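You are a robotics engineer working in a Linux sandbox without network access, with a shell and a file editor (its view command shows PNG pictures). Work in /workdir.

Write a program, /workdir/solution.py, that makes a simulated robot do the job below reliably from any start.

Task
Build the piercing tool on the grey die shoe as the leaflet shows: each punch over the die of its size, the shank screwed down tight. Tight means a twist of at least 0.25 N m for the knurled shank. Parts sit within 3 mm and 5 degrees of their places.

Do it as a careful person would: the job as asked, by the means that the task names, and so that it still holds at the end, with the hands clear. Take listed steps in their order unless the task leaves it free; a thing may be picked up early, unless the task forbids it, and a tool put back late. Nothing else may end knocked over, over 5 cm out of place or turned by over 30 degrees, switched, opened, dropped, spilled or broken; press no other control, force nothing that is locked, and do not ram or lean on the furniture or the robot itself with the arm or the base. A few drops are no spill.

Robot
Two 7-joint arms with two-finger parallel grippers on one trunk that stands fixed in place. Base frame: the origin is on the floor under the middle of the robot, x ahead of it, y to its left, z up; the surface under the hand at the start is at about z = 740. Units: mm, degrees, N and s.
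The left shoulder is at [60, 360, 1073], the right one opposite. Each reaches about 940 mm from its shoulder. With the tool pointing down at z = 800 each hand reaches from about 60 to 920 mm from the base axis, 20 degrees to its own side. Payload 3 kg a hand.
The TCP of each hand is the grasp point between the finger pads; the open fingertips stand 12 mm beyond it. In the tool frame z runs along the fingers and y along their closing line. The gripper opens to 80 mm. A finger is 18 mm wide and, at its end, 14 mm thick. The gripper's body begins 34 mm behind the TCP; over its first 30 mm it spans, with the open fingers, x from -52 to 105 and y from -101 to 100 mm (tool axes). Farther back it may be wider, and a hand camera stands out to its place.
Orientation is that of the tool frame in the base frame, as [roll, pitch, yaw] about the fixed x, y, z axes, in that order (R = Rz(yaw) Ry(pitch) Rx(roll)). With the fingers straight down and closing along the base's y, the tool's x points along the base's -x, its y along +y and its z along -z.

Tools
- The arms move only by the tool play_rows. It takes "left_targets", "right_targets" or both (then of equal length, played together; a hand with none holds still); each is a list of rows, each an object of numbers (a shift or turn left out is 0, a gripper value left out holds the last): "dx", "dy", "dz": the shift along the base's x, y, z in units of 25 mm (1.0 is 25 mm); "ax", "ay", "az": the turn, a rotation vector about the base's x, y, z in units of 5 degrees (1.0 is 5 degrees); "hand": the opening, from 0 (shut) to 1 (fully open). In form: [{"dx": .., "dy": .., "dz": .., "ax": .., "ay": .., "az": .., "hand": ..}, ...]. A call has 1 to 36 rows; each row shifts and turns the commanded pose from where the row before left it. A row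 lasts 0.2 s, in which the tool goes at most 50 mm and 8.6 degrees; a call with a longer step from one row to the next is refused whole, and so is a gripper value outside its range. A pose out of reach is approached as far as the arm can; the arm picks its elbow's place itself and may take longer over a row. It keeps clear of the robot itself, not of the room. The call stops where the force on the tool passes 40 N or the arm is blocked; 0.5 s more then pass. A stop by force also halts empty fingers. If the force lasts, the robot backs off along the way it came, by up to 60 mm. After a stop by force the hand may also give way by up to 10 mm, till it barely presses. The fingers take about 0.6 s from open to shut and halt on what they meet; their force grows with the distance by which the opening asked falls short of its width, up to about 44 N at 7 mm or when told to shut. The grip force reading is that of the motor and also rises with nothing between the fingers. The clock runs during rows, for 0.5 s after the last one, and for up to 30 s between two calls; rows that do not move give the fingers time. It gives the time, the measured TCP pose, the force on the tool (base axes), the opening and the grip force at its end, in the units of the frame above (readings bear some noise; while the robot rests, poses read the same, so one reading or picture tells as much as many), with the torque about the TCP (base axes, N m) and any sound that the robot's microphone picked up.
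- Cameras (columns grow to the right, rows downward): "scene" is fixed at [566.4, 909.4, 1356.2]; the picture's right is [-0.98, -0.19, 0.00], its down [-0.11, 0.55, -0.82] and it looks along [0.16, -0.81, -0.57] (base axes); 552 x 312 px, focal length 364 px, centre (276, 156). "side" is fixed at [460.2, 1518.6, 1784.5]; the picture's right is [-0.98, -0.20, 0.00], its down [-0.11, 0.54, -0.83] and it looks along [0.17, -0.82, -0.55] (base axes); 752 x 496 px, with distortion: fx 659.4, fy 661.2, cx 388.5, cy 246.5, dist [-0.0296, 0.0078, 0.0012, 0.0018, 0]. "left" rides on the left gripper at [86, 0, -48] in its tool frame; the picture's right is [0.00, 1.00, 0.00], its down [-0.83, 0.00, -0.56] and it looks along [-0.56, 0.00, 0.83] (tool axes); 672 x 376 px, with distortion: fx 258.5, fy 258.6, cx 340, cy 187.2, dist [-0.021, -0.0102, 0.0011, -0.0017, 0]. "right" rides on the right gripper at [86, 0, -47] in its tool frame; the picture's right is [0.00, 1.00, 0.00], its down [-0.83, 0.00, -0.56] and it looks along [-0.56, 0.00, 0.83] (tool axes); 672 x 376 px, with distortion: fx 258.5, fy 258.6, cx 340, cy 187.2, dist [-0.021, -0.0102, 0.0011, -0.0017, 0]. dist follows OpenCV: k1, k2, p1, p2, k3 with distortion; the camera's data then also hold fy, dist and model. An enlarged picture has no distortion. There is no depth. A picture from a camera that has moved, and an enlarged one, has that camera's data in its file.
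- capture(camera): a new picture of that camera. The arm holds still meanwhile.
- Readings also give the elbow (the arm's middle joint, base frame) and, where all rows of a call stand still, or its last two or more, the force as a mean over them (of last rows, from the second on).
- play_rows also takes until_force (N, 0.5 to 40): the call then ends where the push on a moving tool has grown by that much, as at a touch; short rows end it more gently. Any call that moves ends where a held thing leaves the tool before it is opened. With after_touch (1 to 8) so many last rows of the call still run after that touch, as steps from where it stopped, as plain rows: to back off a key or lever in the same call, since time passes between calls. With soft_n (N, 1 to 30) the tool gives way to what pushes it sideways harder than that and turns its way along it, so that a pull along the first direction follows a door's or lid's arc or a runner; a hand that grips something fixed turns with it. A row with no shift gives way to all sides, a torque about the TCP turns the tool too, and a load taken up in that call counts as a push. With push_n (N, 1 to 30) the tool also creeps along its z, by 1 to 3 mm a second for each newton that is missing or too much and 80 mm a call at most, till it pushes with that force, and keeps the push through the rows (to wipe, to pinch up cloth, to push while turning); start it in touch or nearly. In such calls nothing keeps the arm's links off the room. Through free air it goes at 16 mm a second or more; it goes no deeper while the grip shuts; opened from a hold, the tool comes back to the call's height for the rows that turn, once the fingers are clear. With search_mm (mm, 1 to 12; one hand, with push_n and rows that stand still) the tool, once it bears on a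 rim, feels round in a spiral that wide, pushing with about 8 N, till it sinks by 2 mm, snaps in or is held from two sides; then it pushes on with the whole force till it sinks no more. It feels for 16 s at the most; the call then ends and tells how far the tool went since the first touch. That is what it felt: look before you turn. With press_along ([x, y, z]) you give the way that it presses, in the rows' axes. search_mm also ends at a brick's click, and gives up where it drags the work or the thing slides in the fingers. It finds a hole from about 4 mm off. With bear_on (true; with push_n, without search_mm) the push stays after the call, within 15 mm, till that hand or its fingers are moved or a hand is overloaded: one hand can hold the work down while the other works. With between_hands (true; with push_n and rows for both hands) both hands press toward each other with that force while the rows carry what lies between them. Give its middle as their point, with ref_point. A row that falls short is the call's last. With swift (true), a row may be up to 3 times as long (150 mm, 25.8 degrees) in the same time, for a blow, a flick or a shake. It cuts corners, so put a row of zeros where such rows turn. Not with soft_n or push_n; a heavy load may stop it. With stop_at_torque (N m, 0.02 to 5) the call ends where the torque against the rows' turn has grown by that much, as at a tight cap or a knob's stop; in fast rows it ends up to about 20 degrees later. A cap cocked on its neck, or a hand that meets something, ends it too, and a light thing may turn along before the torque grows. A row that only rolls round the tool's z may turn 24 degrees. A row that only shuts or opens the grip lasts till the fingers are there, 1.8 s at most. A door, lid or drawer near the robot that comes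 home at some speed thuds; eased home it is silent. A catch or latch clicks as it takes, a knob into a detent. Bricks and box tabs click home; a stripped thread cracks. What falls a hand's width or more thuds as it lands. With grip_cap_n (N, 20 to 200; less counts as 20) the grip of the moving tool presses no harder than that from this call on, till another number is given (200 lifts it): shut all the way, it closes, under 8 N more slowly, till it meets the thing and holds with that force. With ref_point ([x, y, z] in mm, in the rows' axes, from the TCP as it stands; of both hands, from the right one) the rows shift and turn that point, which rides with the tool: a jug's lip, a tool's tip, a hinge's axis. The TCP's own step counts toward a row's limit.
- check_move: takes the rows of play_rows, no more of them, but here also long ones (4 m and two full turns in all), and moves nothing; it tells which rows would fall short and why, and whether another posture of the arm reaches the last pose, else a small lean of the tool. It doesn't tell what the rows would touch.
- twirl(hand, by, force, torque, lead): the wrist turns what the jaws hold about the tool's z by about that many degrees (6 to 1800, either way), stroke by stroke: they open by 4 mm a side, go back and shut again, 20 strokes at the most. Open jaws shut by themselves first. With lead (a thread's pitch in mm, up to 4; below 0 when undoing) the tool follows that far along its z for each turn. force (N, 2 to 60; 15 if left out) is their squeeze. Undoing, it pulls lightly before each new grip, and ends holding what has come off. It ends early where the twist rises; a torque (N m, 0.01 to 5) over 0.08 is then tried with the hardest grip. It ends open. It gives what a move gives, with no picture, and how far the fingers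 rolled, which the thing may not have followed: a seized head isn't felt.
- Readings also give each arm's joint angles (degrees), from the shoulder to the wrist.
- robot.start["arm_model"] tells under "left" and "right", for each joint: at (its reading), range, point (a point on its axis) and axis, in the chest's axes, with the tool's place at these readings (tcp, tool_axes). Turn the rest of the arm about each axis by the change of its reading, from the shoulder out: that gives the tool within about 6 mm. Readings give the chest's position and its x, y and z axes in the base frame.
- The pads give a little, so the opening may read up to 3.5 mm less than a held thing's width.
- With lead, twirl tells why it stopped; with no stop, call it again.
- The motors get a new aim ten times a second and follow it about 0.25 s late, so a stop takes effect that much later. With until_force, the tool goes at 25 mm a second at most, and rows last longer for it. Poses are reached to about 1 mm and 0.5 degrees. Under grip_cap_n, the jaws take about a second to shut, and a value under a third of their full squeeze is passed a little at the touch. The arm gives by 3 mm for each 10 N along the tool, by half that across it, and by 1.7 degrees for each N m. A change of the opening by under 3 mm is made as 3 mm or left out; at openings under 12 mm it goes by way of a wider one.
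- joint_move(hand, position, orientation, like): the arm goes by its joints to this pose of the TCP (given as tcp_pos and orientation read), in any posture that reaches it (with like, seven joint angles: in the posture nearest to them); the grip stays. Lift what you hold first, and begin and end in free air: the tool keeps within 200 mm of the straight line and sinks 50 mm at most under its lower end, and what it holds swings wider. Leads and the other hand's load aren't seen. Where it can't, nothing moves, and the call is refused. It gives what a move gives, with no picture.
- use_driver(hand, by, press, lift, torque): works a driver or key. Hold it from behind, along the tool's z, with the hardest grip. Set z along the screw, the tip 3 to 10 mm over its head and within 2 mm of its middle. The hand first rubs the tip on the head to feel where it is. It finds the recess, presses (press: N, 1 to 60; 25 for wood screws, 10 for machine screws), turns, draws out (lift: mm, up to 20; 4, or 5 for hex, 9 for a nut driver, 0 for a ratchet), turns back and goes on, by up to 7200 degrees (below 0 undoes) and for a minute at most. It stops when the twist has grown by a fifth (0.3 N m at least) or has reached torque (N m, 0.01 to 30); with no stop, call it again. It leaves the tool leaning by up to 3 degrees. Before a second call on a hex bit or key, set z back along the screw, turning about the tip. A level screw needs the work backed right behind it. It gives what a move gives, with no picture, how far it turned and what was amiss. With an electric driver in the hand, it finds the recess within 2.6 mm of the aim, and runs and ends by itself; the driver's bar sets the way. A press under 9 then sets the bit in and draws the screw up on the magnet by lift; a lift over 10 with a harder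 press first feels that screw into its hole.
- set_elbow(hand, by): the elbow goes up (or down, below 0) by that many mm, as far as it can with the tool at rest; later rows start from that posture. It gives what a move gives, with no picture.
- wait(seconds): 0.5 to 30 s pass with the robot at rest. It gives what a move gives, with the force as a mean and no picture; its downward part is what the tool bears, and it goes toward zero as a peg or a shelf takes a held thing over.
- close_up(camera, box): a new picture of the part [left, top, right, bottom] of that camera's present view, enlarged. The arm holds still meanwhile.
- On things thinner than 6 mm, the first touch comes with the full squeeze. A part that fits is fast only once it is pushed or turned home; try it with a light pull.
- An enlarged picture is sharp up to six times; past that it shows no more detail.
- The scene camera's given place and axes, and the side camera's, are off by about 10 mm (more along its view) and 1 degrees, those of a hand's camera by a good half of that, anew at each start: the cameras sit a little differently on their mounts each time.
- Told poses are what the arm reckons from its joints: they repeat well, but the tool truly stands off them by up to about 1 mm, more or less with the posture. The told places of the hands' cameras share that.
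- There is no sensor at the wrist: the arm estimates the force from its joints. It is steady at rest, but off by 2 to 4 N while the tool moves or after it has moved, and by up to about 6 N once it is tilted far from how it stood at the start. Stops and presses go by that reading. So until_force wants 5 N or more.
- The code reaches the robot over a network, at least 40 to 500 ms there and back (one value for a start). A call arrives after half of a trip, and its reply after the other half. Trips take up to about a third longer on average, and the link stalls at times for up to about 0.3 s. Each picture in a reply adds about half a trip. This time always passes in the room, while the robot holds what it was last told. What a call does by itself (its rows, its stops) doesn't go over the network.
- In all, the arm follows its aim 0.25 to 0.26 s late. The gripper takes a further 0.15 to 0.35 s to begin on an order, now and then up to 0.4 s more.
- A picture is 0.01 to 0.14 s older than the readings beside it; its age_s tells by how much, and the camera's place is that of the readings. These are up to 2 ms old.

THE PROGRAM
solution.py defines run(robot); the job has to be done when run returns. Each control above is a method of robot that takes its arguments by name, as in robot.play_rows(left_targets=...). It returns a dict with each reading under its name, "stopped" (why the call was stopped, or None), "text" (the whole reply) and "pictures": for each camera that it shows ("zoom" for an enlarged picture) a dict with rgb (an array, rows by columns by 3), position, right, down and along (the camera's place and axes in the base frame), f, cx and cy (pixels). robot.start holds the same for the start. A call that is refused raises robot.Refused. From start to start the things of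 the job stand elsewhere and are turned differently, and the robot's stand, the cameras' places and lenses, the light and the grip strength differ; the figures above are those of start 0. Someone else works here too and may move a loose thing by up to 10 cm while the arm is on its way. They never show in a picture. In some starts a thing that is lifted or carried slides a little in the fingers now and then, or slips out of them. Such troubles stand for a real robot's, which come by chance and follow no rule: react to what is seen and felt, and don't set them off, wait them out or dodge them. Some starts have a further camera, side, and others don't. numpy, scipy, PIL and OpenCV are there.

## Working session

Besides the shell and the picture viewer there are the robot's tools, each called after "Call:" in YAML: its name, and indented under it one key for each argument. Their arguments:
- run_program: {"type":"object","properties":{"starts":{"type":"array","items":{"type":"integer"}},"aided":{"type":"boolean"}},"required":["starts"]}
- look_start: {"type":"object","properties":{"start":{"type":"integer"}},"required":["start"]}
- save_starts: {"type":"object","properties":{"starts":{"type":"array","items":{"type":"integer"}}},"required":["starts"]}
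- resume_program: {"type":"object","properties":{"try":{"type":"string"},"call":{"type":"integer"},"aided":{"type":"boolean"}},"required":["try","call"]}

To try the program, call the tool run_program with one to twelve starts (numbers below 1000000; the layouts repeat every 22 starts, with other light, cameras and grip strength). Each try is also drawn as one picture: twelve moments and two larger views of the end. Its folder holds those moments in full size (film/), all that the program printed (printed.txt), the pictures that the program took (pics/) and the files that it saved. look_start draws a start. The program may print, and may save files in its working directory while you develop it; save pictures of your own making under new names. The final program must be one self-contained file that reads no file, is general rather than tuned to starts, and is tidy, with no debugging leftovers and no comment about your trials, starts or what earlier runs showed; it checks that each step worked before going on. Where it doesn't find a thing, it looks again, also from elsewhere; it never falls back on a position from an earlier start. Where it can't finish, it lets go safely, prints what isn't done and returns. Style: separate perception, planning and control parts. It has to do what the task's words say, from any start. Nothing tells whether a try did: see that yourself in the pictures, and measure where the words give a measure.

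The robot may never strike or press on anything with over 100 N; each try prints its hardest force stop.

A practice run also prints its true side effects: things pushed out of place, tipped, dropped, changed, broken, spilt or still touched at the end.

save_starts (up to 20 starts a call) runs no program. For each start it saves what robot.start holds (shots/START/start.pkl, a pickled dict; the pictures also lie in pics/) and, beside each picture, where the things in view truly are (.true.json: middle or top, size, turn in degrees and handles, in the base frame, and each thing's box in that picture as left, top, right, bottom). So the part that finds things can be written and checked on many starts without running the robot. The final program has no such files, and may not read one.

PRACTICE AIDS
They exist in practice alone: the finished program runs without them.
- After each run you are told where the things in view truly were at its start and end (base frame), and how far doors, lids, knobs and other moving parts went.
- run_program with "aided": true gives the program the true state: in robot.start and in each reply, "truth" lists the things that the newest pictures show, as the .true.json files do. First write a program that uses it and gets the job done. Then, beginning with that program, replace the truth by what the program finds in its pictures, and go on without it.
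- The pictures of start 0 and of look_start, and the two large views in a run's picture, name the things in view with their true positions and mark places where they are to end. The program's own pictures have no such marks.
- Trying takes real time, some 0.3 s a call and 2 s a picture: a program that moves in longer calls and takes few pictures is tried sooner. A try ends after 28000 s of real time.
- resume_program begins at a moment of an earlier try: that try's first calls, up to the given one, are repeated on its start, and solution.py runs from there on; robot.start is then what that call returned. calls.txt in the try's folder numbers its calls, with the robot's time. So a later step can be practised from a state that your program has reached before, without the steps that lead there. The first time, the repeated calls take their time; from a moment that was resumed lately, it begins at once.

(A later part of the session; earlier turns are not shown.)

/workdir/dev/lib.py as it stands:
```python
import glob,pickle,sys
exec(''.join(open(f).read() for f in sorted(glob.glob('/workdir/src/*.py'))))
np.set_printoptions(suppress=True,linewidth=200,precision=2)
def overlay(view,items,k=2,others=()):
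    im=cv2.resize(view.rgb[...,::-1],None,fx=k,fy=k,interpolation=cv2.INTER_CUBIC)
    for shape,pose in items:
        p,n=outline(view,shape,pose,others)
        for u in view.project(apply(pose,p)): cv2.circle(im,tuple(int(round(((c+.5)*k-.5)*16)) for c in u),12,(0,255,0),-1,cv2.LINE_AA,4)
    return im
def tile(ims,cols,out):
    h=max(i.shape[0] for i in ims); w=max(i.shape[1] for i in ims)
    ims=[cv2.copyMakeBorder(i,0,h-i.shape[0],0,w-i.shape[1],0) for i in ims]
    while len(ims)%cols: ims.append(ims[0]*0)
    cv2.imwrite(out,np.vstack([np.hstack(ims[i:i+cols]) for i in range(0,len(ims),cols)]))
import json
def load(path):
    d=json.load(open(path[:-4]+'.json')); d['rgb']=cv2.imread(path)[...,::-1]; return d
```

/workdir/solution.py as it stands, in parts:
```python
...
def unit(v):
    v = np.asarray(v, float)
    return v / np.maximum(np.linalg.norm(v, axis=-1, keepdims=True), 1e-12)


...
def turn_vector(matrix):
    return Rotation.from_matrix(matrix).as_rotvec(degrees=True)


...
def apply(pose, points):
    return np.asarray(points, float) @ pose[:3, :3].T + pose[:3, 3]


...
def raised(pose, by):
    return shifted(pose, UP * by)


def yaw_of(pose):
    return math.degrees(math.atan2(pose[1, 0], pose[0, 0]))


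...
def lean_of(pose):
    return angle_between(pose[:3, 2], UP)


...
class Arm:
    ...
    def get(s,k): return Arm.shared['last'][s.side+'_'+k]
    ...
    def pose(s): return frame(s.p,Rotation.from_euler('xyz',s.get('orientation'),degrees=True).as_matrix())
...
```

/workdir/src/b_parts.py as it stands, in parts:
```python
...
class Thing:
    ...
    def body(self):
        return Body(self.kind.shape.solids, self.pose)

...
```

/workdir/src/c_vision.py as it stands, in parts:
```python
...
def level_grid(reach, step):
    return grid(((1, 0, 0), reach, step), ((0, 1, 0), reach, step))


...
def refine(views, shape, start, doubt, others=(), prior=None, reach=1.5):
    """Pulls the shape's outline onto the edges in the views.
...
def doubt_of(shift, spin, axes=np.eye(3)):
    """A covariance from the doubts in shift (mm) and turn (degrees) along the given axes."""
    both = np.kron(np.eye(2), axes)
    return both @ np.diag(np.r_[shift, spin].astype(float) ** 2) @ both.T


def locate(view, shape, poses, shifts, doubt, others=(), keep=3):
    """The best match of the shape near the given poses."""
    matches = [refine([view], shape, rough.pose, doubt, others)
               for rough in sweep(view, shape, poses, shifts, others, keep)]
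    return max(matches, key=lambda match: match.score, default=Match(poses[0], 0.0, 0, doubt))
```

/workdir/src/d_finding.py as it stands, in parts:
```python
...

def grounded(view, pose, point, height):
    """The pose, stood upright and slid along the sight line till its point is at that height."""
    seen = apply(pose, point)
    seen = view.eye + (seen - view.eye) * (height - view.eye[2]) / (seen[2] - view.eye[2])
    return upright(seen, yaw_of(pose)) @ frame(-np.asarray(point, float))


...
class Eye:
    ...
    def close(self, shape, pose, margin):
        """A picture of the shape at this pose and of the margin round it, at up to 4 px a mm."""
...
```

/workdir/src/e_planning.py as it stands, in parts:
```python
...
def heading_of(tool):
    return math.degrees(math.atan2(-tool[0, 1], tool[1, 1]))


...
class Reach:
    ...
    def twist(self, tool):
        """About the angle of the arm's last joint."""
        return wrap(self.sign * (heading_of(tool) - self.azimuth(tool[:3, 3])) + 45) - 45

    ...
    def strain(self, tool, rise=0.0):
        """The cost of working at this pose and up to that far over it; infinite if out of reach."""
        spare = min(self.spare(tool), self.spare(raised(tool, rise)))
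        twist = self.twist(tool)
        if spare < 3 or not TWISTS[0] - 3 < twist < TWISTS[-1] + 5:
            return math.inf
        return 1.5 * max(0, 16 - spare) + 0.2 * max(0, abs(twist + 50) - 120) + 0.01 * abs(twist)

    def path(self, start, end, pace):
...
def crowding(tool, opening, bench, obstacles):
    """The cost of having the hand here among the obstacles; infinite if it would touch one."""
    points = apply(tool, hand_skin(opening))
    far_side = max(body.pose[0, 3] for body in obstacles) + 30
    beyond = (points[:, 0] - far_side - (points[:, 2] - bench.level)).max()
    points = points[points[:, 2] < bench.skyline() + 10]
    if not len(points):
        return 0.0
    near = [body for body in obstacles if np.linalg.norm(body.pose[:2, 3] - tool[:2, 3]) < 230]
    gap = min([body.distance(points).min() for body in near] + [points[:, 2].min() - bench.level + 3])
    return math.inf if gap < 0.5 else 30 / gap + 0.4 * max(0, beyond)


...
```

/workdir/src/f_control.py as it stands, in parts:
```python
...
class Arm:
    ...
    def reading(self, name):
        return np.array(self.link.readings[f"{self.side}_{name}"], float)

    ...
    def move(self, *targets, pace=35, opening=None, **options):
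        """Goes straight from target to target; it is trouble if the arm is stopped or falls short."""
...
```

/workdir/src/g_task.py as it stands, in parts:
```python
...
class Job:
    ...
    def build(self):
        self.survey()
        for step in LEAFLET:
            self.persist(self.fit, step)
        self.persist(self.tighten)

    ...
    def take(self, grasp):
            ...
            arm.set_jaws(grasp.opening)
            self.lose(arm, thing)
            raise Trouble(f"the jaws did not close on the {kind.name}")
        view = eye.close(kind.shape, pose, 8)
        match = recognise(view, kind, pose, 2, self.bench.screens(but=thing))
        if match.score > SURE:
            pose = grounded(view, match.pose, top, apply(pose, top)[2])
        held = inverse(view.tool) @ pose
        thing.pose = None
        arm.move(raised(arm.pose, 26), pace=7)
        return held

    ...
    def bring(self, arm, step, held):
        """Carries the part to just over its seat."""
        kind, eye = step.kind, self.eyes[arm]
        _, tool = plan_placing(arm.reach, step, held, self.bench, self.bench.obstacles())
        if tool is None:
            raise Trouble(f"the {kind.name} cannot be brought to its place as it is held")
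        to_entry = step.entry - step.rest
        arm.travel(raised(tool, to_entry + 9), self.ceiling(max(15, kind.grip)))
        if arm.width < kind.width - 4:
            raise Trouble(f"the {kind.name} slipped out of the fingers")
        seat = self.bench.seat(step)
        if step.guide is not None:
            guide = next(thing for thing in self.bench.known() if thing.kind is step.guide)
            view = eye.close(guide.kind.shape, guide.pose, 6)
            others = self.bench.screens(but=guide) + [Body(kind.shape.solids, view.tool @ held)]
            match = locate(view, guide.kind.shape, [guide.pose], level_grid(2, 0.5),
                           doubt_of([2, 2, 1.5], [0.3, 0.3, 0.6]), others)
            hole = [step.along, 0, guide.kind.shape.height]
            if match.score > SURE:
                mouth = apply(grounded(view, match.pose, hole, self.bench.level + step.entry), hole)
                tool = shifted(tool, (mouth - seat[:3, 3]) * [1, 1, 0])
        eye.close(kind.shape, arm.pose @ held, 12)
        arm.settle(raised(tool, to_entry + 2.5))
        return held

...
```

```bash
cd /workdir && python3 - <<'E'
p='/workdir/src/'
s=open(p+'e_planning.py').read()
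s=s.replace('''        return 1.5 * max(0, 16 - spare) + 0.2 * max(0, abs(twist + 50) - 120) + 0.01 * abs(twist)
''','''        lean = tool[:2, 2]
        askew = np.linalg.norm(lean - np.linalg.norm(lean) * unit(tool[:2, 3] - self.shoulder[:2]))
        return 1.5 * max(0, 16 - spare) + 0.2 * max(0, abs(twist + 50) - 125) + 0.01 * abs(twist) + 25 * askew
''')
s=s.replace("far_side = max(body.pose[0, 3] for body in obstacles) + 30","far_side = max([body.pose[0, 3] for body in obstacles] + [tool[0, 3]]) + 30")
open(p+'e_planning.py','w').write(s)
E
python3 dev/t7.py 0 6 12 16
cat > dev/debug.py <<'E'


# ---- development logging
import hashlib, pickle, copy
np.set_printoptions(suppress=True, linewidth=200, precision=2)
LOG = []; DBG = {}
def _t(): return f"{DBG['link'].readings['time']:6.1f} #{DBG['n']}"
def _wrap(owner, name, after):
    old = getattr(owner, name) if not isinstance(owner, dict) else owner[name]
    def new(*a, **k):
        r = old(*a, **k); after(r, *a, **k); return r
    if isinstance(owner, dict): owner[name] = new
    else: setattr(owner, name, new)
def _st(arm): 
    T = arm.pose
    return f"{arm.side[0]} {T[:3,3]} h{heading_of(T):.0f} t{math.degrees(math.asin(T[2,0])):.1f} r{math.degrees(math.asin(T[2,1])):.1f} F{arm.reading('ft_force')} w{arm.width}"
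def _truth(kind, pose):
    key = kind.name.split()[-2:] if 'spring' not in kind.name else ['spring']
    c = apply(pose, [0, 0, kind.shape.height / 2])
    ts = [t for t in DBG.get('truth', []) if all(k in t['name'] for k in kind.name.split()[-3:])]
    if not ts: return ''
    t = min(ts, key=lambda t: np.linalg.norm(c - t['centre']))
    return f" err{c - t['centre']} tilt{t['tilt']}"
def _rec(tag, view, kind, rough, m, others):
    v = copy.copy(view); v._slopes = {}; h = hashlib.md5(view.rgb.tobytes()).hexdigest(); v.rgb = None
    LOG.append(dict(tag=tag, n=DBG['n'], md5=h, view=v.__dict__ | {'screens': [(b.pose, [(type(s).__name__, s.__dict__) for s in b.solids]) for b in view.screens]},
                    kind=kind.name, rough=rough, pose=m.pose, score=m.score, truth=DBG.get('truth'),
                    others=[(b.pose, [(type(s).__name__, s.__dict__) for s in b.solids]) for b in others]))
    print(_t(), f"  {tag} {kind.name} {m.score:.2f} n{m.count} {m.pose[:3,3]} d{m.pose[:3,3]-rough[:3,3]} y{yaw_of(m.pose):.1f} l{lean_of(m.pose):.1f}" + _truth(kind, m.pose))
_wrap(globals(), 'recognise', lambda r, view, kind, rough, reach, others=(), **k: _rec('see', view, kind, rough, r, others))
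for _name in DEBUG_FITS if 'DEBUG_FITS' in globals() else []: pass
if 'find_guide' in globals(): _wrap(globals(), 'find_guide', lambda r, view, thing, others: _rec('guide', view, thing.kind, thing.pose, r, others))
if 'fit_held' in globals(): _wrap(globals(), 'fit_held', lambda r, view, kind, held, *a, **k: _rec('held', view, kind, view.tool @ held, r, []))
_wrap(globals(), 'calibrate', lambda r, s: print(_t(), '  cal', r[0][:3, 3], f'{yaw_of(r[0]):.2f}', *[np.r_[m[:3, 3], turn_vector(m[:3, :3])] for m in r[1].values()]))
_wrap(globals(), 'plan_grasp', lambda g, arms, things, step, bench: print(_t(), f"PLAN {step.kind.name} {g.arm.side} cost {g.cost:.0f} twist {g.arm.reach.twist(g.tool):.0f} tilt {math.degrees(math.asin(g.tool[2,0])):.0f} at {g.tool[:3,3]}"))
_wrap(Arm, 'push', lambda r, arm, force, *a, **k: print(_t(), f'  push {force:.0f}', _st(arm)))
_wrap(Arm, 'feel_for_hole', lambda r, arm, *a: print(_t(), '  FEEL', _st(arm), arm.link.readings['stopped']))
_wrap(Arm, 'settle', lambda r, arm, target, **k: print(_t(), '  settle', _st(arm), 'off', arm.pose[:3, 3] - target[:3, 3]))
_wrap(Arm, 'travel', lambda r, arm, *a, **k: print(_t(), '  travel', _st(arm), arm.reading('joint angles').round().astype(int)))
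_wrap(Arm, 'twirl', lambda r, arm, *a, **k: print(_t(), '  twirl', r, _st(arm)))
_wrap(Job, 'take', lambda r, job, g: print(_t(), '  took', _st(g.arm), 'grip', g.arm.reading('grip_force'), 'held', (r if isinstance(r, np.ndarray) else r.pose)[:3, 3]))
_wrap(Link, '__init__', lambda r, link, robot: DBG.update(link=link))
class _Spy:
    def __init__(s, robot): s.r = robot; s.start = robot.start; s.Refused = robot.Refused
    def __getattr__(s, name):
        def call(**k):
            DBG['n'] += 1; r = getattr(s.r, name)(**k)
            if r.get('truth') is not None and r.get('pictures'): DBG['truth'] = r['truth']
            ex = [l[:200] for l in r['text'].split('\n') if not l.startswith(('left_', 'right_', 'chest', 'time', 'left joints', 'right joints', 'stops so far', 'fingers rolled', 'strokes'))]
            if ex and name not in ('capture', 'close_up'): print(_t(), '  !', ex)
            return r
        return call
_run = run
def run(robot):
    DBG['n'] = 0
    try: _run(_Spy(robot))
    finally: pickle.dump(LOG, open('log.pkl', 'wb'))
E
cat > dev/build.sh <<'E'
#!/bin/bash
# dev/build.sh [d]  -> solution.py (d = with development logging)
cd /workdir; cat src/*.py > solution.py; [ "$1" = d ] && cat dev/debug.py >> solution.py; python3 -c "import ast;ast.parse(open('solution.py').read())"; wc -l solution.py
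E
chmod +x dev/build.sh
python3 - <<'E'
p='/workdir/src/'
s=open(p+'g_task.py').read()
s=s.replace('''            match = locate(view, guide.kind.shape, [guide.pose], level_grid(2, 0.5),
                           doubt_of([2, 2, 1.5], [0.3, 0.3, 0.6]), others)
''','''            match = find_guide(view, guide, others)
''')
s=s.replace('''        eye.close(kind.shape, arm.pose @ held, 12)
''','''        fit_held(eye.close(kind.shape, arm.pose @ held, 12), kind, held)
''')
s=s.replace('''        thing.pose = None
        arm.move(raised(arm.pose, 26), pace=7)''','''        fit_held(view, kind, held)
        thing.pose = None
        arm.move(raised(arm.pose, 26), pace=7)''')
open(p+'g_task.py','w').write(s)
s=open(p+'d_finding.py').read()
s=s.replace('''def grounded(''','''def find_guide(view, thing, others):
    """Fits a plate that cannot be far from where it is thought to be."""
    return locate(view, thing.kind.shape, [thing.pose], level_grid(2, 0.5), doubt_of([2, 2, 1.5], [0.3, 0.3, 0.6]), others)


def fit_held(view, kind, held):
    axes = view.tool[:3, :3]
    return refine([view], kind.shape, view.tool @ held, doubt_of([1, 0.5, 1], [0.3, 1.5, 0.3], axes))


def grounded(''')
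open(p+'d_finding.py','w').write(s)
E
dev/build.sh d
```

```text
0 l9 t0 0>2 o14 | l9 t0 0>3 o14 | l26 t28 -180>-175 o14 | r21 t22 -180>-177 o14 | l16 t0 -76>-74 o14 a-14 | l10 t0 40>4 o14 | l19 t8 -170>-170 o14 | l7 t0 -81>-73 o14 a0 | r31 t28 -180>-178 o14 | r37 t38 -180>-180 o14 | l19 t16 -180>-173 o14 1.1s
6 r48 t43 -170>-172 o14 | l9 t0 0>4 o14 | l26 t28 -180>-175 o14 | r21 t22 -180>-177 o14 | l16 t0 -75>-74 o14 a-14 | l11 t0 0>-0 o14 | l18 t0 10>1 o14 | l7 t0 -86>-73 o14 a0 | r31 t28 -180>-178 o14 | r37 t38 -180>-180 o14 | l18 t16 -180>-173 o14 1.6s
12 l18 t8 -170>-170 o14 | l18 t8 -170>-176 o14 | r24 t22 -180>-180 o14 | r11 t8 -170>-170 o14 | l30 t0 -72>-67 o14 a-14 | l29 t16 -160>-181 o14 | l36 t38 -180>-178 o14 | l19 t0 -65>-67 o14 a-14 | r26 t16 -180>-187 o14 | r36 t28 -180>-188 o14 | r17 t16 -180>-179 o14 0.8s
16 l9 t0 0>-1 o14 | l45 t16 -140>-171 o14 | l26 t28 -180>-175 o14 | r21 t22 -180>-177 o14 | l16 t0 -62>-74 o14 a-14 | l9 t0 0>-4 o14 | l9 t0 20>2 o14 | l7 t0 -106>-73 o14 a0 | r31 t28 -180>-178 o14 | r37 t38 -180>-180 o14 | l18 t16 -180>-173 o14 1.3s
1422 solution.py
```

Call:
run_program:
  starts: [0]
  aided: true

```text
start 0: the program ran to its end; ended at 665 s after 415 calls; force stops 0; side effects: none; picture: runs/015_start0/film.png
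truly, at the start (base frame, mm): stripper plate middle [631.0, 409.0, 747.0], turned -70.0 degrees; top plate middle [730.0, 269.0, 748.0], turned -89.0 degrees; guide pillar middle [820.0, -60.0, 790.0], turned -90.0 degrees; small die button middle [712.0, 110.0, 748.0], turned -68.0 degrees; blue die spring middle [838.0, 308.0, 756.0], turned -67.0 degrees; small punch middle [820.0, -160.0, 777.0], turned -90.0 degrees; guide pillar middle [820.0, -110.0, 790.0], turned -90.0 degrees; large die button middle [723.0, -19.0, 748.0], turned -93.0 degrees; blue die spring middle [853.0, 361.0, 756.0], turned -76.0 degrees; large punch middle [820.0, -210.0, 777.0], turned -90.0 degrees; knurled shank middle [700.0, -180.0, 772.0], turned -90.0 degrees
truly, at the end (base frame, mm): stripper plate middle [790.0, 130.0, 773.0], turned -90.0 degrees; top plate middle [791.0, 130.0, 820.0], turned -90.0 degrees; guide pillar middle [790.0, 180.0, 792.0], turned -68.0 degrees; small die button middle [790.0, 145.0, 758.0], turned -69.0 degrees; blue die spring middle [791.0, 79.0, 796.0], turned -138.0 degrees; small punch middle [791.0, 145.0, 804.0], turned -71.0 degrees; guide pillar middle [790.0, 80.0, 792.0], turned -83.0 degrees; large die button middle [790.0, 114.0, 758.0], turned -82.0 degrees; blue die spring middle [791.0, 180.0, 796.0], turned -94.0 degrees; large punch middle [790.0, 115.0, 804.0], turned -70.0 degrees; knurled shank middle [700.0, -180.0, 772.0], turned -90.0 degrees

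 645.0 #393   see small punch 0.00 n115 [ 818.19 -158.59  743.68] d[-2.21  1.82  0.11] y90.5 l0.0 err[  27.18 -303.6   -27.32] tilt0
 645.0 #394   see small punch 0.00 n118 [ 819.17 -113.28  743.55] d[-0.8  -2.86 -0.01] y90.5 l0.0 err[  28.16 -258.28  -27.45] tilt0
 645.0 #395   see small punch 0.00 n117 [814.8  -62.73 743.48] d[-4.73 -2.31 -0.09] y90.5 l0.1 err[  23.76 -207.75  -27.52] tilt0
 648.7 #396   travel l [699.9  99.4 999. ] h-0 t0.0 r-0.2 F[-1.2  1.5  0.5] w79.6 [15 29  9 89 -5 62 25]
 648.7 #398   see small punch 0.00 n118 [ 816.03 -210.42  743.53] d[-4.82 -0.01 -0.03] y90.5 l0.1 err[  24.99 -355.44  -27.47] tilt0
 648.7 #399   see small punch 0.00 n120 [ 816.2 -160.2  743.5] d[-4.21  0.21 -0.07] y90.5 l0.0 err[  25.2  -305.19  -27.5 ] tilt0
 648.7 #400   see small punch 0.00 n120 [ 816.05 -113.51  743.56] d[-3.91 -3.1   0.  ] y90.5 l0.1 err[  25.08 -258.49  -27.44] tilt0
 648.7 #401   see small punch 0.00 n120 [815.85 -63.65 743.58] d[-3.67 -3.24  0.01] y90.5 l0.0 err[  24.86 -208.63  -27.42] tilt0
 653.3 #402   travel l [ 660.5  471.2 1000.9] h-0 t-0.1 r-0.3 F[ 0.5  0.  -0.2] w79.6 [ -9  15  -2 110   1  55 -11]
 654.8 #404   travel l [680.3 519.7 999.6] h15 t0.1 r0.2 F[-0.4  0.1  0.6] w79.6 [-10  20  -5 103   2  58  -1]
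 658.1 #405   travel r [ 638.9 -149.2 1019.6] h-0 t0.1 r0.1 F[ 0.9  0.8 -0.8] w80.0 [ 25  14  -6 107   2  58  19]
 658.1 #407   see small punch 0.00 n120 [ 820.05 -213.43  743.55] d[-0.79 -3.02 -0.01] y90.5 l0.0 err[  29.05 -358.44  -27.45] tilt0
 658.1 #408   see small punch 0.00 n121 [ 820.28 -160.27  743.53] d[-0.12  0.14 -0.03] y90.5 l0.0 err[  29.28 -305.28  -27.47] tilt0
 658.1 #409   see small punch 0.00 n120 [ 820.26 -114.73  743.52] d[ 0.3  -4.32 -0.05] y90.5 l0.0 err[  29.25 -259.71  -27.48] tilt0
 658.1 #410   see small punch 0.00 n120 [819.11 -59.62 743.55] d[-0.41  0.79 -0.01] y90.5 l0.0 err[  28.11 -204.62  -27.45] tilt0
 661.7 #411   travel r [ 660.5 -330.4  999.6] h-0 t0.1 r0.2 F[0.3 0.3 0.3] w80.0 [ 14  14 -11 112   3  55   1]
 661.7 #413   see small punch 0.00 n120 [ 817.54 -108.89  743.53] d[-2.42  1.53 -0.04] y90.5 l0.0 err[  26.53 -253.88  -27.47] tilt0
 661.7 #414   see small punch 0.00 n119 [819.41 -64.3  743.52] d[-0.12 -3.89 -0.04] y90.5 l0.0 err[  28.39 -209.28  -27.48] tilt0
Stopped: the small punch is nowhere to be seen. Not done: fit the small punch, fit the shank, tighten the shank.
 664.7 #415   travel r [ 679.5 -520.  1000.7] h-14 t0.2 r0.0 F[-0.3  1.8 -0.4] w80.0 [  4  21 -20 102   8  58  -6]
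```

```bash
cd /workdir && grep -v -E "travel|settle" runs/015_start0/printed.txt | cut -c1-135 | sed 's/  */ /g' | head -150
```

```text
 5.1 #4 see die shoe 0.56 n441 [788.22 132.81 734.14] d[ 6.72 -2.69 -5.86] y-89.5 l0.8
 5.1 #4 cal [786.34 128.61 739.9 ] -89.53 [-0. 0.93 -4.37 0.03 -0.59 -0.38] [0. 0. 0. 0. 0. 0.]
 13.5 #7 see die shoe 0.68 n443 [791.63 129.81 727.41] d[ 5.29 1.2 -12.48] y-89.7 l0.8
 13.5 #7 cal [786.01 129.48 739.68] -89.59 [ 0.9 0.71 -4.43 0.04 -0.59 -0.33] [ -0.87 1.72 -12.94 -0.18 0.55 0.3 ]
 19.8 #9 see die shoe 0.68 n467 [793.44 127.49 740.5 ] d[ 7.43 -1.99 0.82] y-89.6 l1.0
 19.8 #9 cal [790.15 129.28 739.63] -89.67 [ 0.94 3.89 -1.94 -0.01 -0.63 -0.28] [ -1.21 3.74 -11.57 -0.31 0.2 0.29]
 22.3 #11 see die shoe 0.66 n467 [790.2 129.39 739.02] d[ 0.05 0.11 -0.61] y-89.7 l0.1
 22.3 #11 cal [790.16 129.3 739.56] -89.65 [ 0.9 3.82 -1.9 -0.01 -0.62 -0.29] [ -1.22 3.72 -11.71 -0.31 0.21 0.25]
 30.0 #15 see rack 0.77 n253 [ 819.68 -135.49 740.57] d[17.18 0.51 1.01] y90.5 l0.8
 30.0 #16 see top plate 0.68 n473 [726.9 269.19 738.94] d[ 2.4 1.69 -0.62] y-88.4 l0.4 err[-3.15 0.2 -1.06] tilt0
 30.0 #17 see shank 0.52 n307 [ 700.76 -181.47 745.31] d[ 0.26 -0.47 -0.25] y0.0 l0.2 err[ 0.74 -1.39 -0.69] tilt0
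 30.0 #18 see die spring 0.49 n172 [849.26 362.13 738.13] d[ 3.26 4.63 -1.43] y0.0 l0.3 err[-3.82 1.17 -1.87] tilt0
 30.0 #19 see die spring 0.58 n171 [836.2 310.46 737.51] d[ 2.2 2.46 -2.06] y0.0 l0.3 err[-1.88 2.42 -2.5 ] tilt0
 30.0 #20 see large die button 0.63 n159 [722.52 -19.82 739.38] d[ 1.02 0.68 -0.19] y0.0 l0.1 err[-0.48 -0.8 -0.62] tilt0
 30.0 #21 see small die button 0.61 n129 [710.24 109.79 739.5 ] d[ 0.74 1.29 -0.06] y0.0 l0.1 err[-1.76 -0.19 -0.5 ] tilt0
 30.0 #22 see guide pillar 0.00 n144 [ 814.58 -206.76 743.38] d[-6.26 3.65 -0.18] y90.5 l0.1 err[ -5.43 -96.7 -0.62] tilt0
 30.0 #22 see large punch 0.68 n140 [ 821.67 -210.72 743.4 ] d[ 0.82 -0.31 -0.16] y90.5 l0.2 err[ 1.64 -0.61 -0.6 ] tilt0
 30.0 #22 see small punch 0.00 n120 [ 822.16 -212.67 743.55] d[ 1.32 -2.26 -0.01] y90.5 l0.0 err[ 2.15 -52.67 -0.45] tilt0
 30.0 #23 see guide pillar 0.00 n146 [ 822.22 -161.81 743.54] d[ 1.82 -1.4 -0.02] y90.5 l0.0 err[ 2.22 -51.81 -0.46] tilt0
 30.0 #23 see small punch 0.76 n120 [ 821.06 -160.36 743.44] d[ 0.66 0.05 -0.12] y90.5 l0.2 err[ 1.05 -0.28 -0.56] tilt0
 30.0 #24 see guide pillar 0.49 n146 [ 820.73 -110.09 744. ] d[0.77 0.33 0.44] y90.5 l0.1 err[0.71 0.01 0. ] tilt0
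 30.0 #25 see guide pillar 0.48 n146 [820.64 -59.79 743.53] d[ 1.12 0.63 -0.04] y90.5 l0.1 err[ 0.53 0.22 -0.47] tilt0
 42.2 #28 see die shoe 0.59 n441 [791.04 129.31 739.8 ] d[0.88 0.01 0.24] y-90.0 l0.5
 42.2 #28 cal [790.24 129.36 739.43] -89.68 [ 0.57 2.81 -2.12 -0.12 -0.52 -0.31] [ -1.23 3.55 -11.58 -0.33 0.21 0.29]
 46.2 #30 see die shoe 0.56 n438 [789.07 128.77 739.3 ] d[-1.16 -0.58 -0.14] y-89.7 l0.2
 46.2 #30 cal [789.84 129.42 739.81] -89.74 [ 1.24 2.88 -2.65 -0.09 -0.58 -0.29] [ -1.74 4.23 -11.94 -0.23 0.3 0.35]
 50.4 #32 see die shoe 0.47 n440 [790.03 130.18 739.65] d[ 0.19 0.77 -0.16] y-89.8 l1.0
 50.4 #32 cal [789.82 129.61 739.66] -89.84 [ 1.45 2.19 -2.66 -0.22 -0.57 -0.2 ] [ -2.08 4.14 -11.77 -0.24 0.36 0.44]
 56.1 #34 see die shoe 0.62 n441 [789.94 129.8 739.35] d[ 0.12 0.19 -0.31] y-89.8 l0.5
 56.1 #34 cal [789.77 129.62 739.68] -89.82 [ 1.53 2.44 -2.67 -0.18 -0.6 -0.22] [ -2.15 4.21 -11.79 -0.23 0.37 0.43]
 61.7 #36 see die shoe 0.66 n467 [790.14 129.97 739.17] d[ 0.36 0.34 -0.51] y-89.9 l1.0
 61.7 #36 cal [789.8 129.69 739.59] -89.84 [ 1.61 2.34 -2.71 -0.2 -0.6 -0.21] [ -2.23 4.15 -11.69 -0.24 0.38 0.45]
 64.4 #38 see die shoe 0.63 n467 [789.88 130.08 738.89] d[ 0.08 0.39 -0.7 ] y-89.8 l0.3
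 64.4 #38 cal [789.85 129.75 739.27] -89.83 [ 1.67 2.15 -2.53 -0.2 -0.59 -0.21] [ -2.3 4.1 -11.38 -0.23 0.39 0.44]
 71.9 #42 see stripper plate 0.60 n375 [628.98 409.09 739.91] d[0.48 0.59 0.65] y-69.3 l0.3 err[-2.05 0.08 -0.09] tilt0
 83.2 #45 see die shoe 0.63 n459 [789.62 129.9 739.95] d[-0.23 0.15 0.69] y-89.9 l0.4
 83.2 #45 cal [789.86 129.73 739.27] -89.86 [ 1.7 2.12 -2.53 -0.21 -0.6 -0.19] [ -1.71 4.04 -11.17 -0.24 0.28 0.44]
 87.1 #47 see die shoe 0.68 n458 [789.91 129.87 739.74] d[0.05 0.14 0.47] y-89.9 l0.4
 87.1 #47 cal [789.87 129.69 739.26] -89.90 [ 1.76 2.08 -2.51 -0.22 -0.61 -0.16] [ -1.3 4.23 -11.03 -0.2 0.19 0.48]
 102.5 #50 see die shoe 0.59 n458 [789.79 130.19 739.41] d[-0.08 0.5 0.15] y-89.9 l0.6
 102.5 #50 cal [789.89 129.7 739.15] -89.98 [ 2.13 1.7 -2.33 -0.29 -0.68 -0.1 ] [ -1.28 4.23 -10.93 -0.19 0.18 0.56]
 106.4 #52 see die shoe 0.61 n454 [789.62 130.09 739.5 ] d[-0.27 0.39 0.35] y-90.1 l0.2
 106.4 #52 cal [789.87 129.69 739.16] -90.03 [ 2.37 1.56 -2.26 -0.32 -0.73 -0.06] [ -1.29 4.25 -10.94 -0.19 0.18 0.61]
 110.6 #54 see die shoe 0.63 n436 [790.22 129.67 739.74] d[ 0.35 -0.02 0.57] y-90.2 l0.4
 110.6 #54 cal [789.94 129.69 739.13] -90.10 [ 2.34 1.28 -2.14 -0.39 -0.72 -0.01] [ -1.24 4.17 -10.9 -0.2 0.17 0.68]
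 117.8 #56 see die shoe 0.53 n427 [789.66 129.98 739.93] d[-0.28 0.3 0.8 ] y-89.9 l0.2
 117.8 #56 cal [789.91 129.72 739.15] -90.05 [ 2.32 1.33 -2.06 -0.38 -0.72 -0.05] [ -1.29 4.19 -10.92 -0.2 0.18 0.63]
 117.8 #56 PLAN large die button left cost 9 twist 0 tilt 0 at [722.42 -19.86 759.56]
 121.9 #58 see large die button 0.66 n149 [722.9 -19.09 739.85] d[0.48 0.77 0.29] y0.0 l0.3 err[-0.07 -0.11 -0.15] tilt0
 129.2 #64 see large die button 0.66 n110 [722.25 -18.85 740.49] d[-1.02 0.45 0.93] y0.0 l0.3 err[-0.71 1.12 0.49] tilt0
 129.2 #64 held large die button 0.67 n110 [722.43 -18.97 740.23] d[-1.19 0.73 0.67] y0.0 l0.8 err[-0.48 0.97 0.23] tilt0
 131.2 #65 took l [723.4 -19.4 784.8] h-30 t0.1 r-0.4 F[-0.4 1.1 -1.2] w20.6 grip 43.7 held [-1. -0.05 19.48]
 134.7 #67 guide die shoe 0.55 n324 [790.28 130.03 739.63] d[0.37 0.31 0.47] y-89.9 l0.4
 134.7 #68 held large die button 0.62 n109 [787.78 115.36 774.94] d[-1.49 0.55 0.68] y9.6 l0.8 err[-1.13 0.3 -0.06] tilt0
 138.6 #70 push 6 l [790.4 115. 783.8] h-20 t-0.5 r-0.2 F[ 0.4 -1.2 5.6] w20.6
 138.6 #71 ! ['the left tool went since the first touch: [-0.1, -0.1, -4.1]', 'stopped in row 4 (left hand): it sank and bears again,
 148.2 #71 FEEL l [790.3 115.1 779.5] h-20 t-0.7 r-0.4 F[0.5 0. 0.9] w20.4 stopped in row 4 (left hand): it sank and bears again, or
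 150.5 #72 push 6 l [790.4 115. 779.4] h-20 t-0.8 r0.0 F[-0.4 0.5 6.1] w20.4
 152.8 #73 push 12 l [790.3 115. 779.3] h-20 t-0.9 r-0.0 F[ 0.2 -0.6 12. ] w20.4
 154.8 #74 push 18 l [790.3 114.8 777.7] h-20 t-0.8 r-0.0 F[-4. 1.2 18.3] w20.4
 156.9 #75 push 1 l [790.3 114.8 777.8] h-20 t-0.6 r0.4 F[ 0.7 -0.5 0.4] w20.6
 166.2 #81 push 10 l [791.3 113.9 787.9] h-19 t0.2 r1.0 F[-0.7 0.2 9.8] w0.0
 169.0 #82 push 20 l [791.2 113.9 780.9] h-19 t-0.2 r1.1 F[ 1.1 1. 16.9] w0.0
 171.3 #83 push 30 l [791.1 113.8 777.8] h-19 t0.0 r0.4 F[-1.1 1.1 30.5] w0.0
 173.4 #84 push 1 l [788.5 115.2 778. ] h-19 t1.0 r0.5 F[0.3 0. 2.2] w0.0
 174.9 #86 see large die button 0.61 n70 [790.69 114.45 749.41] d[ 0.79 -0.27 0.26] y-90.1 l0.1 err[ 0.68 0.45 -0.59] tilt0
 174.9 #86 PLAN small die button left cost 9 twist 0 tilt 0 at [710.21 109.78 759.56]
 178.2 #88 see small die button 0.62 n125 [711.94 110.59 740.12] d[1.73 0.81 0.55] y0.0 l0.2 err[-0.03 0.57 0.12] tilt0
 186.5 #95 see small die button 0.20 n86 [711.08 110.89 740.49] d[-1.56 0.58 0.93] y-0.0 l0.2 err[-0.89 0.88 0.49] tilt0
 186.5 #95 held small die button 0.70 n86 [711.38 110.78 740.16] d[-1.26 0.47 0.6 ] y0.0 l0.8 err[-0.52 0.74 0.16] tilt0
 188.5 #96 took l [712.5 110.1 785.3] h-21 t0.1 r0.0 F[ 0. 1.6 -0.6] w16.9 grip 44.2 held [-0.63 -0.12 19.41]
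 191.6 #98 guide die shoe 0.55 n323 [790.17 129.56 740.01] d[ 0.25 -0.16 0.86] y-90.0 l0.6
 191.6 #99 held small die button 0.58 n86 [788.32 145.07 774.57] d[-1.47 0.49 0.58] y0.0 l0.9 err[-0.58 0.01 0.57] tilt0
 198.8 #104 push 6 l [790.9 144.5 783.8] h-22 t0.0 r-0.1 F[-2.2 2.5 6.7] w16.9
 198.8 #105 ! ['the left tool went since the first touch: [-0.8, 0.3, -3.9]', 'stopped in row 4 (left hand): it sank and bears again,
 205.5 #105 FEEL l [790. 144.8 780.1] h-22 t-0.5 r-0.1 F[ 0.6 1.1 -1.2] w16.9 stopped in row 4 (left hand): it sank and bears again
 207.8 #106 push 6 l [790. 144.8 780. ] h-22 t-0.6 r0.0 F[-1.9 2.5 6.9] w16.9
 210.0 #107 push 12 l [790. 144.8 779.9] h-22 t-0.9 r-0.0 F[-1.7 1.7 12.1] w16.9
 212.3 #108 push 18 l [790.3 144.6 777.8] h-22 t-0.9 r-0.0 F[-0.1 0.9 17.8] w16.9
 214.4 #109 push 1 l [790.3 144.6 777.8] h-22 t-0.8 r-0.0 F[1.3 1.7 1.7] w16.9
 223.4 #115 push 10 l [791.6 144. 786.4] h-22 t-1.0 r-0.0 F[-3.1 0.4 10.9] w0.0
 226.3 #116 push 20 l [791.3 144. 777.8] h-22 t-1.0 r0.1 F[-2. 1.3 19.4] w0.0
 228.4 #117 push 30 l [791.4 144. 777.8] h-22 t-0.8 r-0.0 F[ 0. -0.5 28.2] w0.0
 230.4 #118 push 1 l [789. 144.4 778. ] h-22 t0.2 r-0.3 F[-0.8 0.7 0.8] w0.0
 231.9 #120 see small die button 0.63 n54 [790.24 144.59 749.32] d[ 0.32 -0.12 0.17] y-90.1 l0.0 err[ 0.24 -0.4 -0.68] tilt1
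 231.9 #120 PLAN guide pillar left cost 26 twist -180 tilt 28 at [820.38 -59.79 823.56]
 239.4 #122 see guide pillar 0.54 n154 [819.9 -60.18 744.2 ] d[-0.48 -0.39 0.64] y90.5 l0.1 err[-0.13 -0.07 0.2 ] tilt0
 248.3 #129 see guide pillar 0.14 n104 [819.74 -60.38 744.01] d[ 0.17 -0.58 0.45] y90.5 l0.2 err[-0.26 0.47 0.01] tilt0
 248.3 #129 held guide pillar 0.48 n142 [818.49 -59.79 745.79] d[-1.08 0.01 2.23] y90.5 l1.8 err[-0.24 0.56 1.77] tilt0
 250.3 #130 took l [820. -59.8 849.3] h151 t28.1 r0.1 F[ 0.7 0.2 -1.9] w15.9 grip 43.4 held [-37.83 -0.94 69.49]
 254.2 #132 guide die shoe 0.66 n372 [789.49 129.67 738.71] d[-0.42 -0.05 -0.44] y-90.0 l0.5
 254.2 #133 held guide pillar 0.68 n141 [789.85 177.6 773.94] d[ 0.51 -0.75 -0.34] y109.7 l0.7 err[-0.49 0.03 -0.06] tilt0
 261.4 #138 push 6 l [790. 180.4 831.4] h170 t27.9 r0.3 F[ 0.4 1.6 -0.4] w15.9
 264.0 #139 push 6 l [790.5 180.3 825.2] h171 t27.6 r0.3 F[-0.8 2.2 4.6] w15.9
 266.1 #140 push 1 l [790.3 180.3 825.2] h171 t27.7 r0.3 F[-0.1 1.5 -0.3] w15.9
 269.6 #143 see guide pillar 0.64 n150 [789.91 179.67 745.83] d[-0.05 -0.04 0.68] y-90.0 l0.2 err[-0.19 -0.2 -0.17] tilt0
 269.6 #143 PLAN guide pillar right cost 21 twist -180 tilt 22 at [ 821.18 -109.82 823.56]
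 283.8 #146 see guide pillar 0.58 n150 [ 819.74 -110.51 744.48] d[-1.45 -0.69 0.92] y90.5 l0.3 err[-0.35 -0.3 0.48] tilt0
 290.6 #151 see guide pillar 0.11 n118 [ 819.01 -110.01 744.03] d[-0.06 0.23 0.46] y90.5 l0.1 err[-1.05 0. 0.03] tilt0
 290.6 #151 held guide pillar 0.48 n155 [ 818.02 -110.36 745.92] d[-1.06 -0.12 2.36] y90.5 l1.8 err[-0.64 0.19 1.9 ] tilt0
 292.6 #152 took r [ 819.3 -110.1 849.4] h-162 t22.0 r-0.0 F[-0.8 0.6 -1.8] w15.9 grip 44.5 held [-30.49 -0.15 74.26]
 296.2 #154 guide die shoe 0.66 n360 [789.62 129.59 738.83] d[-0.29 -0.13 -0.32] y-90.1 l0.3
 296.2 #155 held guide pillar 0.68 n155 [790.92 80.42 774.73] d[0.58 0.56 0.17] y99.8 l0.8 err[-0.67 0.11 -0.27] tilt0
 303.4 #160 push 6 r [790.2 79.2 828.7] h-152 t21.8 r-0.7 F[-0.7 -0.2 -0.8] w15.9
 305.7 #161 push 6 r [790.4 78.2 826. ] h-153 t22.2 r-1.4 F[-0.2 1.2 3.9] w15.9
 307.7 #162 push 1 r [790.1 78. 826. ] h-153 t22.3 r-1.5 F[-1. 2.9 -2.1] w15.9
 311.3 #165 see guide pillar 0.66 n150 [789.95 79.67 746.33] d[ 0.08 -0.04 1.18] y-90.0 l0.2 err[-0.23 -0.28 0.33] tilt0
 311.3 #165 PLAN stripper plate left cost 16 twist -76 tilt 0 at [624.11 422.41 756.27]
 322.8 #168 see stripper plate 0.47 n328 [630.4 409.63 740.18] d[1.34 0.31 0.91] y-69.5 l0.0 err[-0.6 0.63 0.18] tilt0
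 328.9 #173 see stripper plate 0.49 n291 [630.44 409.23 740.02] d[-0.42 0.84 0.76] y-69.5 l0.1 err[0.44 0.22 0.02] tilt0
 328.9 #173 held stripper plate 0.49 n291 [630.47 409.15 739.98] d[-0.46 1.32 0.71] y-69.5 l0.1 err[ 0.47 0.14 -0.02] tilt0
 330.9 #174 took l [625.2 421.5 781.5] h-70 t0.2 r0.0 F[ 0. 0.1 -6.4] w43.6 grip 44.2 held [-14.97 -0.12 16.84]
 334.9 #176 held stripper plate 0.54 n296 [790.8 131.37 846.97] d[-0.05 1.24 0.66] y-90.0 l0.1 err[-0.2 0.38 -0.03] tilt0
 338.6 #178 push 6 l [789.8 144.4 836.8] h-90 t-0.0 r-0.4 F[-0.3 0.3 -5.6] w43.6
 345.4 #179 push 6 l [789.6 143.4 782. ] h-90 t0.4 r0.5 F[1. 0.6 0.2] w43.6
 347.5 #180 push 1 l [789.8 143.3 783.5] h-90 t1.2 r0.8 F[-0.6 -0.6 -3.6] w43.6
 351.2 #183 see stripper plate 0.69 n251 [790.18 130.5 766.05] d[0.27 0.79 0.89] y-90.0 l0.2 err[0.18 0.48 0.05] tilt0
 351.2 #183 PLAN die spring left cost 10 twist 50 tilt 0 at [834.15 307.31 767.56]
 357.5 #185 see die spring 0.57 n169 [839.3 309.03 738.1 ] d[ 5.15 1.72 -1.47] y0.0 l0.1 err[ 1.28 0.99 -1.9 ] tilt0
 364.8 #191 see die spring 0.50 n130 [839.31 309.19 738.88] d[ 1.39 1.5 -0.69] y-0.1 l0.3 err[ 0.32 1.12 -1.12] tilt0
 364.8 #191 held die spring 0.52 n130 [839.3 309.19 738.93] d[ 0.91 1.07 -0.63] y-0.1 l0.5 err[ 0.2 1.08 -1.07] tilt0
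 366.8 #192 took l [838.2 307.9 794.1] h46 t-0.1 r0.1 F[ 0.3 0.6 -1.2] w27.9 grip 43.9 held [-1.19 -0.4 28.1 ]
 370.7 #194 held die spring 0.59 n130 [790.59 78.57 845.1 ] d[ 1.32 -0.56 -0.68] y-70.4 l0.4 err[ 1.47 -0.4 -0.9 ] tilt0
 375.4 #197 push 6 l [789.1 80.3 848. ] h-24 t0.1 r0.1 F[0.2 0.5 0.5] w27.9
 381.1 #198 push 6 l [789.3 80.3 815. ] h-23 t-0.2 r0.4 F[-0.3 0.8 1.6] w27.9
 383.7 #199 push 6 l [789.5 80.2 807.8] h-23 t-0.2 r0.4 F[-1.5 1.3 5.5] w27.9
 385.8 #200 push 1 l [789.7 80.3 808.8] h-23 t-0.2 r0.4 F[-0.4 0.7 0.5] w27.9
 388.9 #203 see die spring 0.64 n112 [791.06 79.86 778.53] d[ 1.19 0.14 -0.62] y-90.0 l0.2 err[ 0.01 -0.11 -1.47] tilt0
 388.9 #203 PLAN die spring left cost 14 twist 0 tilt 0 at [847.72 359.83 767.56]
 393.3 #205 see die spring 0.60 n169 [853.42 361.14 738.27] d[ 5.71 1.32 -1.3 ] y0.0 l0.2 err[ 0.36 0.14 -1.73] tilt0
 404.0 #214 see die spring 0.52 n129 [853.26 361.54 739.1 ] d[ 1.61 0.38 -0.46] y-0.0 l0.2 err[ 1.25 0.48 -0.9 ] tilt0
 404.0 #214 held die spring 0.54 n127 [853.3 361.52 739.15] d[ 0.93 0.07 -0.42] y-0.0 l0.5 err[ 1.14 0.52 -0.86] tilt0
 406.0 #215 took l [851.6 361.9 793.2] h-0 t0.3 r0.2 F[-0.7 0.6 0.1] w27.8 grip 43.8 held [-1.92 -0.54 27.63]
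 409.3 #217 held die spring 0.56 n127 [790.53 179.16 845.76] d[ 1.04 -0.23 -0.54] y-19.9 l0.7 err[ 1.38 -0.72 -1.25] tilt0
 416.1 #222 push 6 l [788.5 180.7 847.2] h-20 t0.3 r0.1 F[-1.2 0.3 -0.2] w27.8
 421.8 #223 push 6 l [788.7 180.9 807.8] h-18 t0.4 r1.2 F[-0.7 0.1 4. ] w27.8
 423.8 #224 push 1 l [788.6 180.9 807.8] h-18 t0.4 r1.2 F[0.5 0. 0. ] w27.8
 427.0 #227 see die spring 0.58 n113 [789.75 180.09 778.56] d[-0.21 0.37 -0.59] y-90.1 l0.2 err[-0.31 0.11 -1.44] tilt0
 427.0 #227 PLAN top plate left cost 6 twist -81 tilt 0 at [726.46 268.42 755.56]
 431.2 #229 see top plate 0.63 n461 [729.57 269.35 740.11] d[3.1 0.93 0.55] y-88.8 l0.0 err[-0.44 0.35 0.11] tilt0
 439.5 #236 see top plate 0.59 n436 [729.69 269.17 740. ] d[0.11 0.48 0.44] y-88.8 l0.1 err[-0.32 0.17 0. ] tilt0
 439.5 #236 held top plate 0.59 n437 [729.68 269.15 739.99] d[0.01 0.77 0.43] y-88.8 l0.0 err[-0.32 0.15 -0.01] tilt0
 441.5 #237 took l [729.5 269.5 781.6] h-89 t-0.5 r0.0 F[-0.4 -0.3 -3.7] w51.8 grip 43.7 held [-0.2 -0.19 15.92]
 444.6 #239 held top plate 0.60 n437 [790.42 130.07 846.42] d[0.01 0.81 0.43] y-90.1 l0.4 err[0.38 0.04 0.42] tilt0
 451.4 #244 push 6 l [790.1 130.6 835.2] h-90 t-0.9 r-0.1 F[-1.3 1.1 -2.5] w51.8
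 454.1 #245 push 6 l [790.7 130.4 827.5] h-89 t-0.5 r0.0 F[-1.6 -0.8 3. ] w51.8
 456.2 #246 push 1 l [790.1 130.3 827.8] h-89 t-0.6 r-0.5 F[-1.2 0.9 -2.6] w51.8
 459.5 #249 see top plate 0.65 n399 [790.14 131.08 812.31] d[0.22 1.36 1.16] y-89.6 l0.1 err[0.14 0.06 0.31] tilt0
 459.5 #249 PLAN large punch right cost 31 twist -180 tilt 28 at [ 821.45 -210.46 807.56]
 471.2 #252 see large punch 0.66 n124 [ 819.49 -210.35 743.73] d[-1.95 0.11 0.16] y90.5 l0.3 err[-0.46 -0.19 -0.27] tilt0
```

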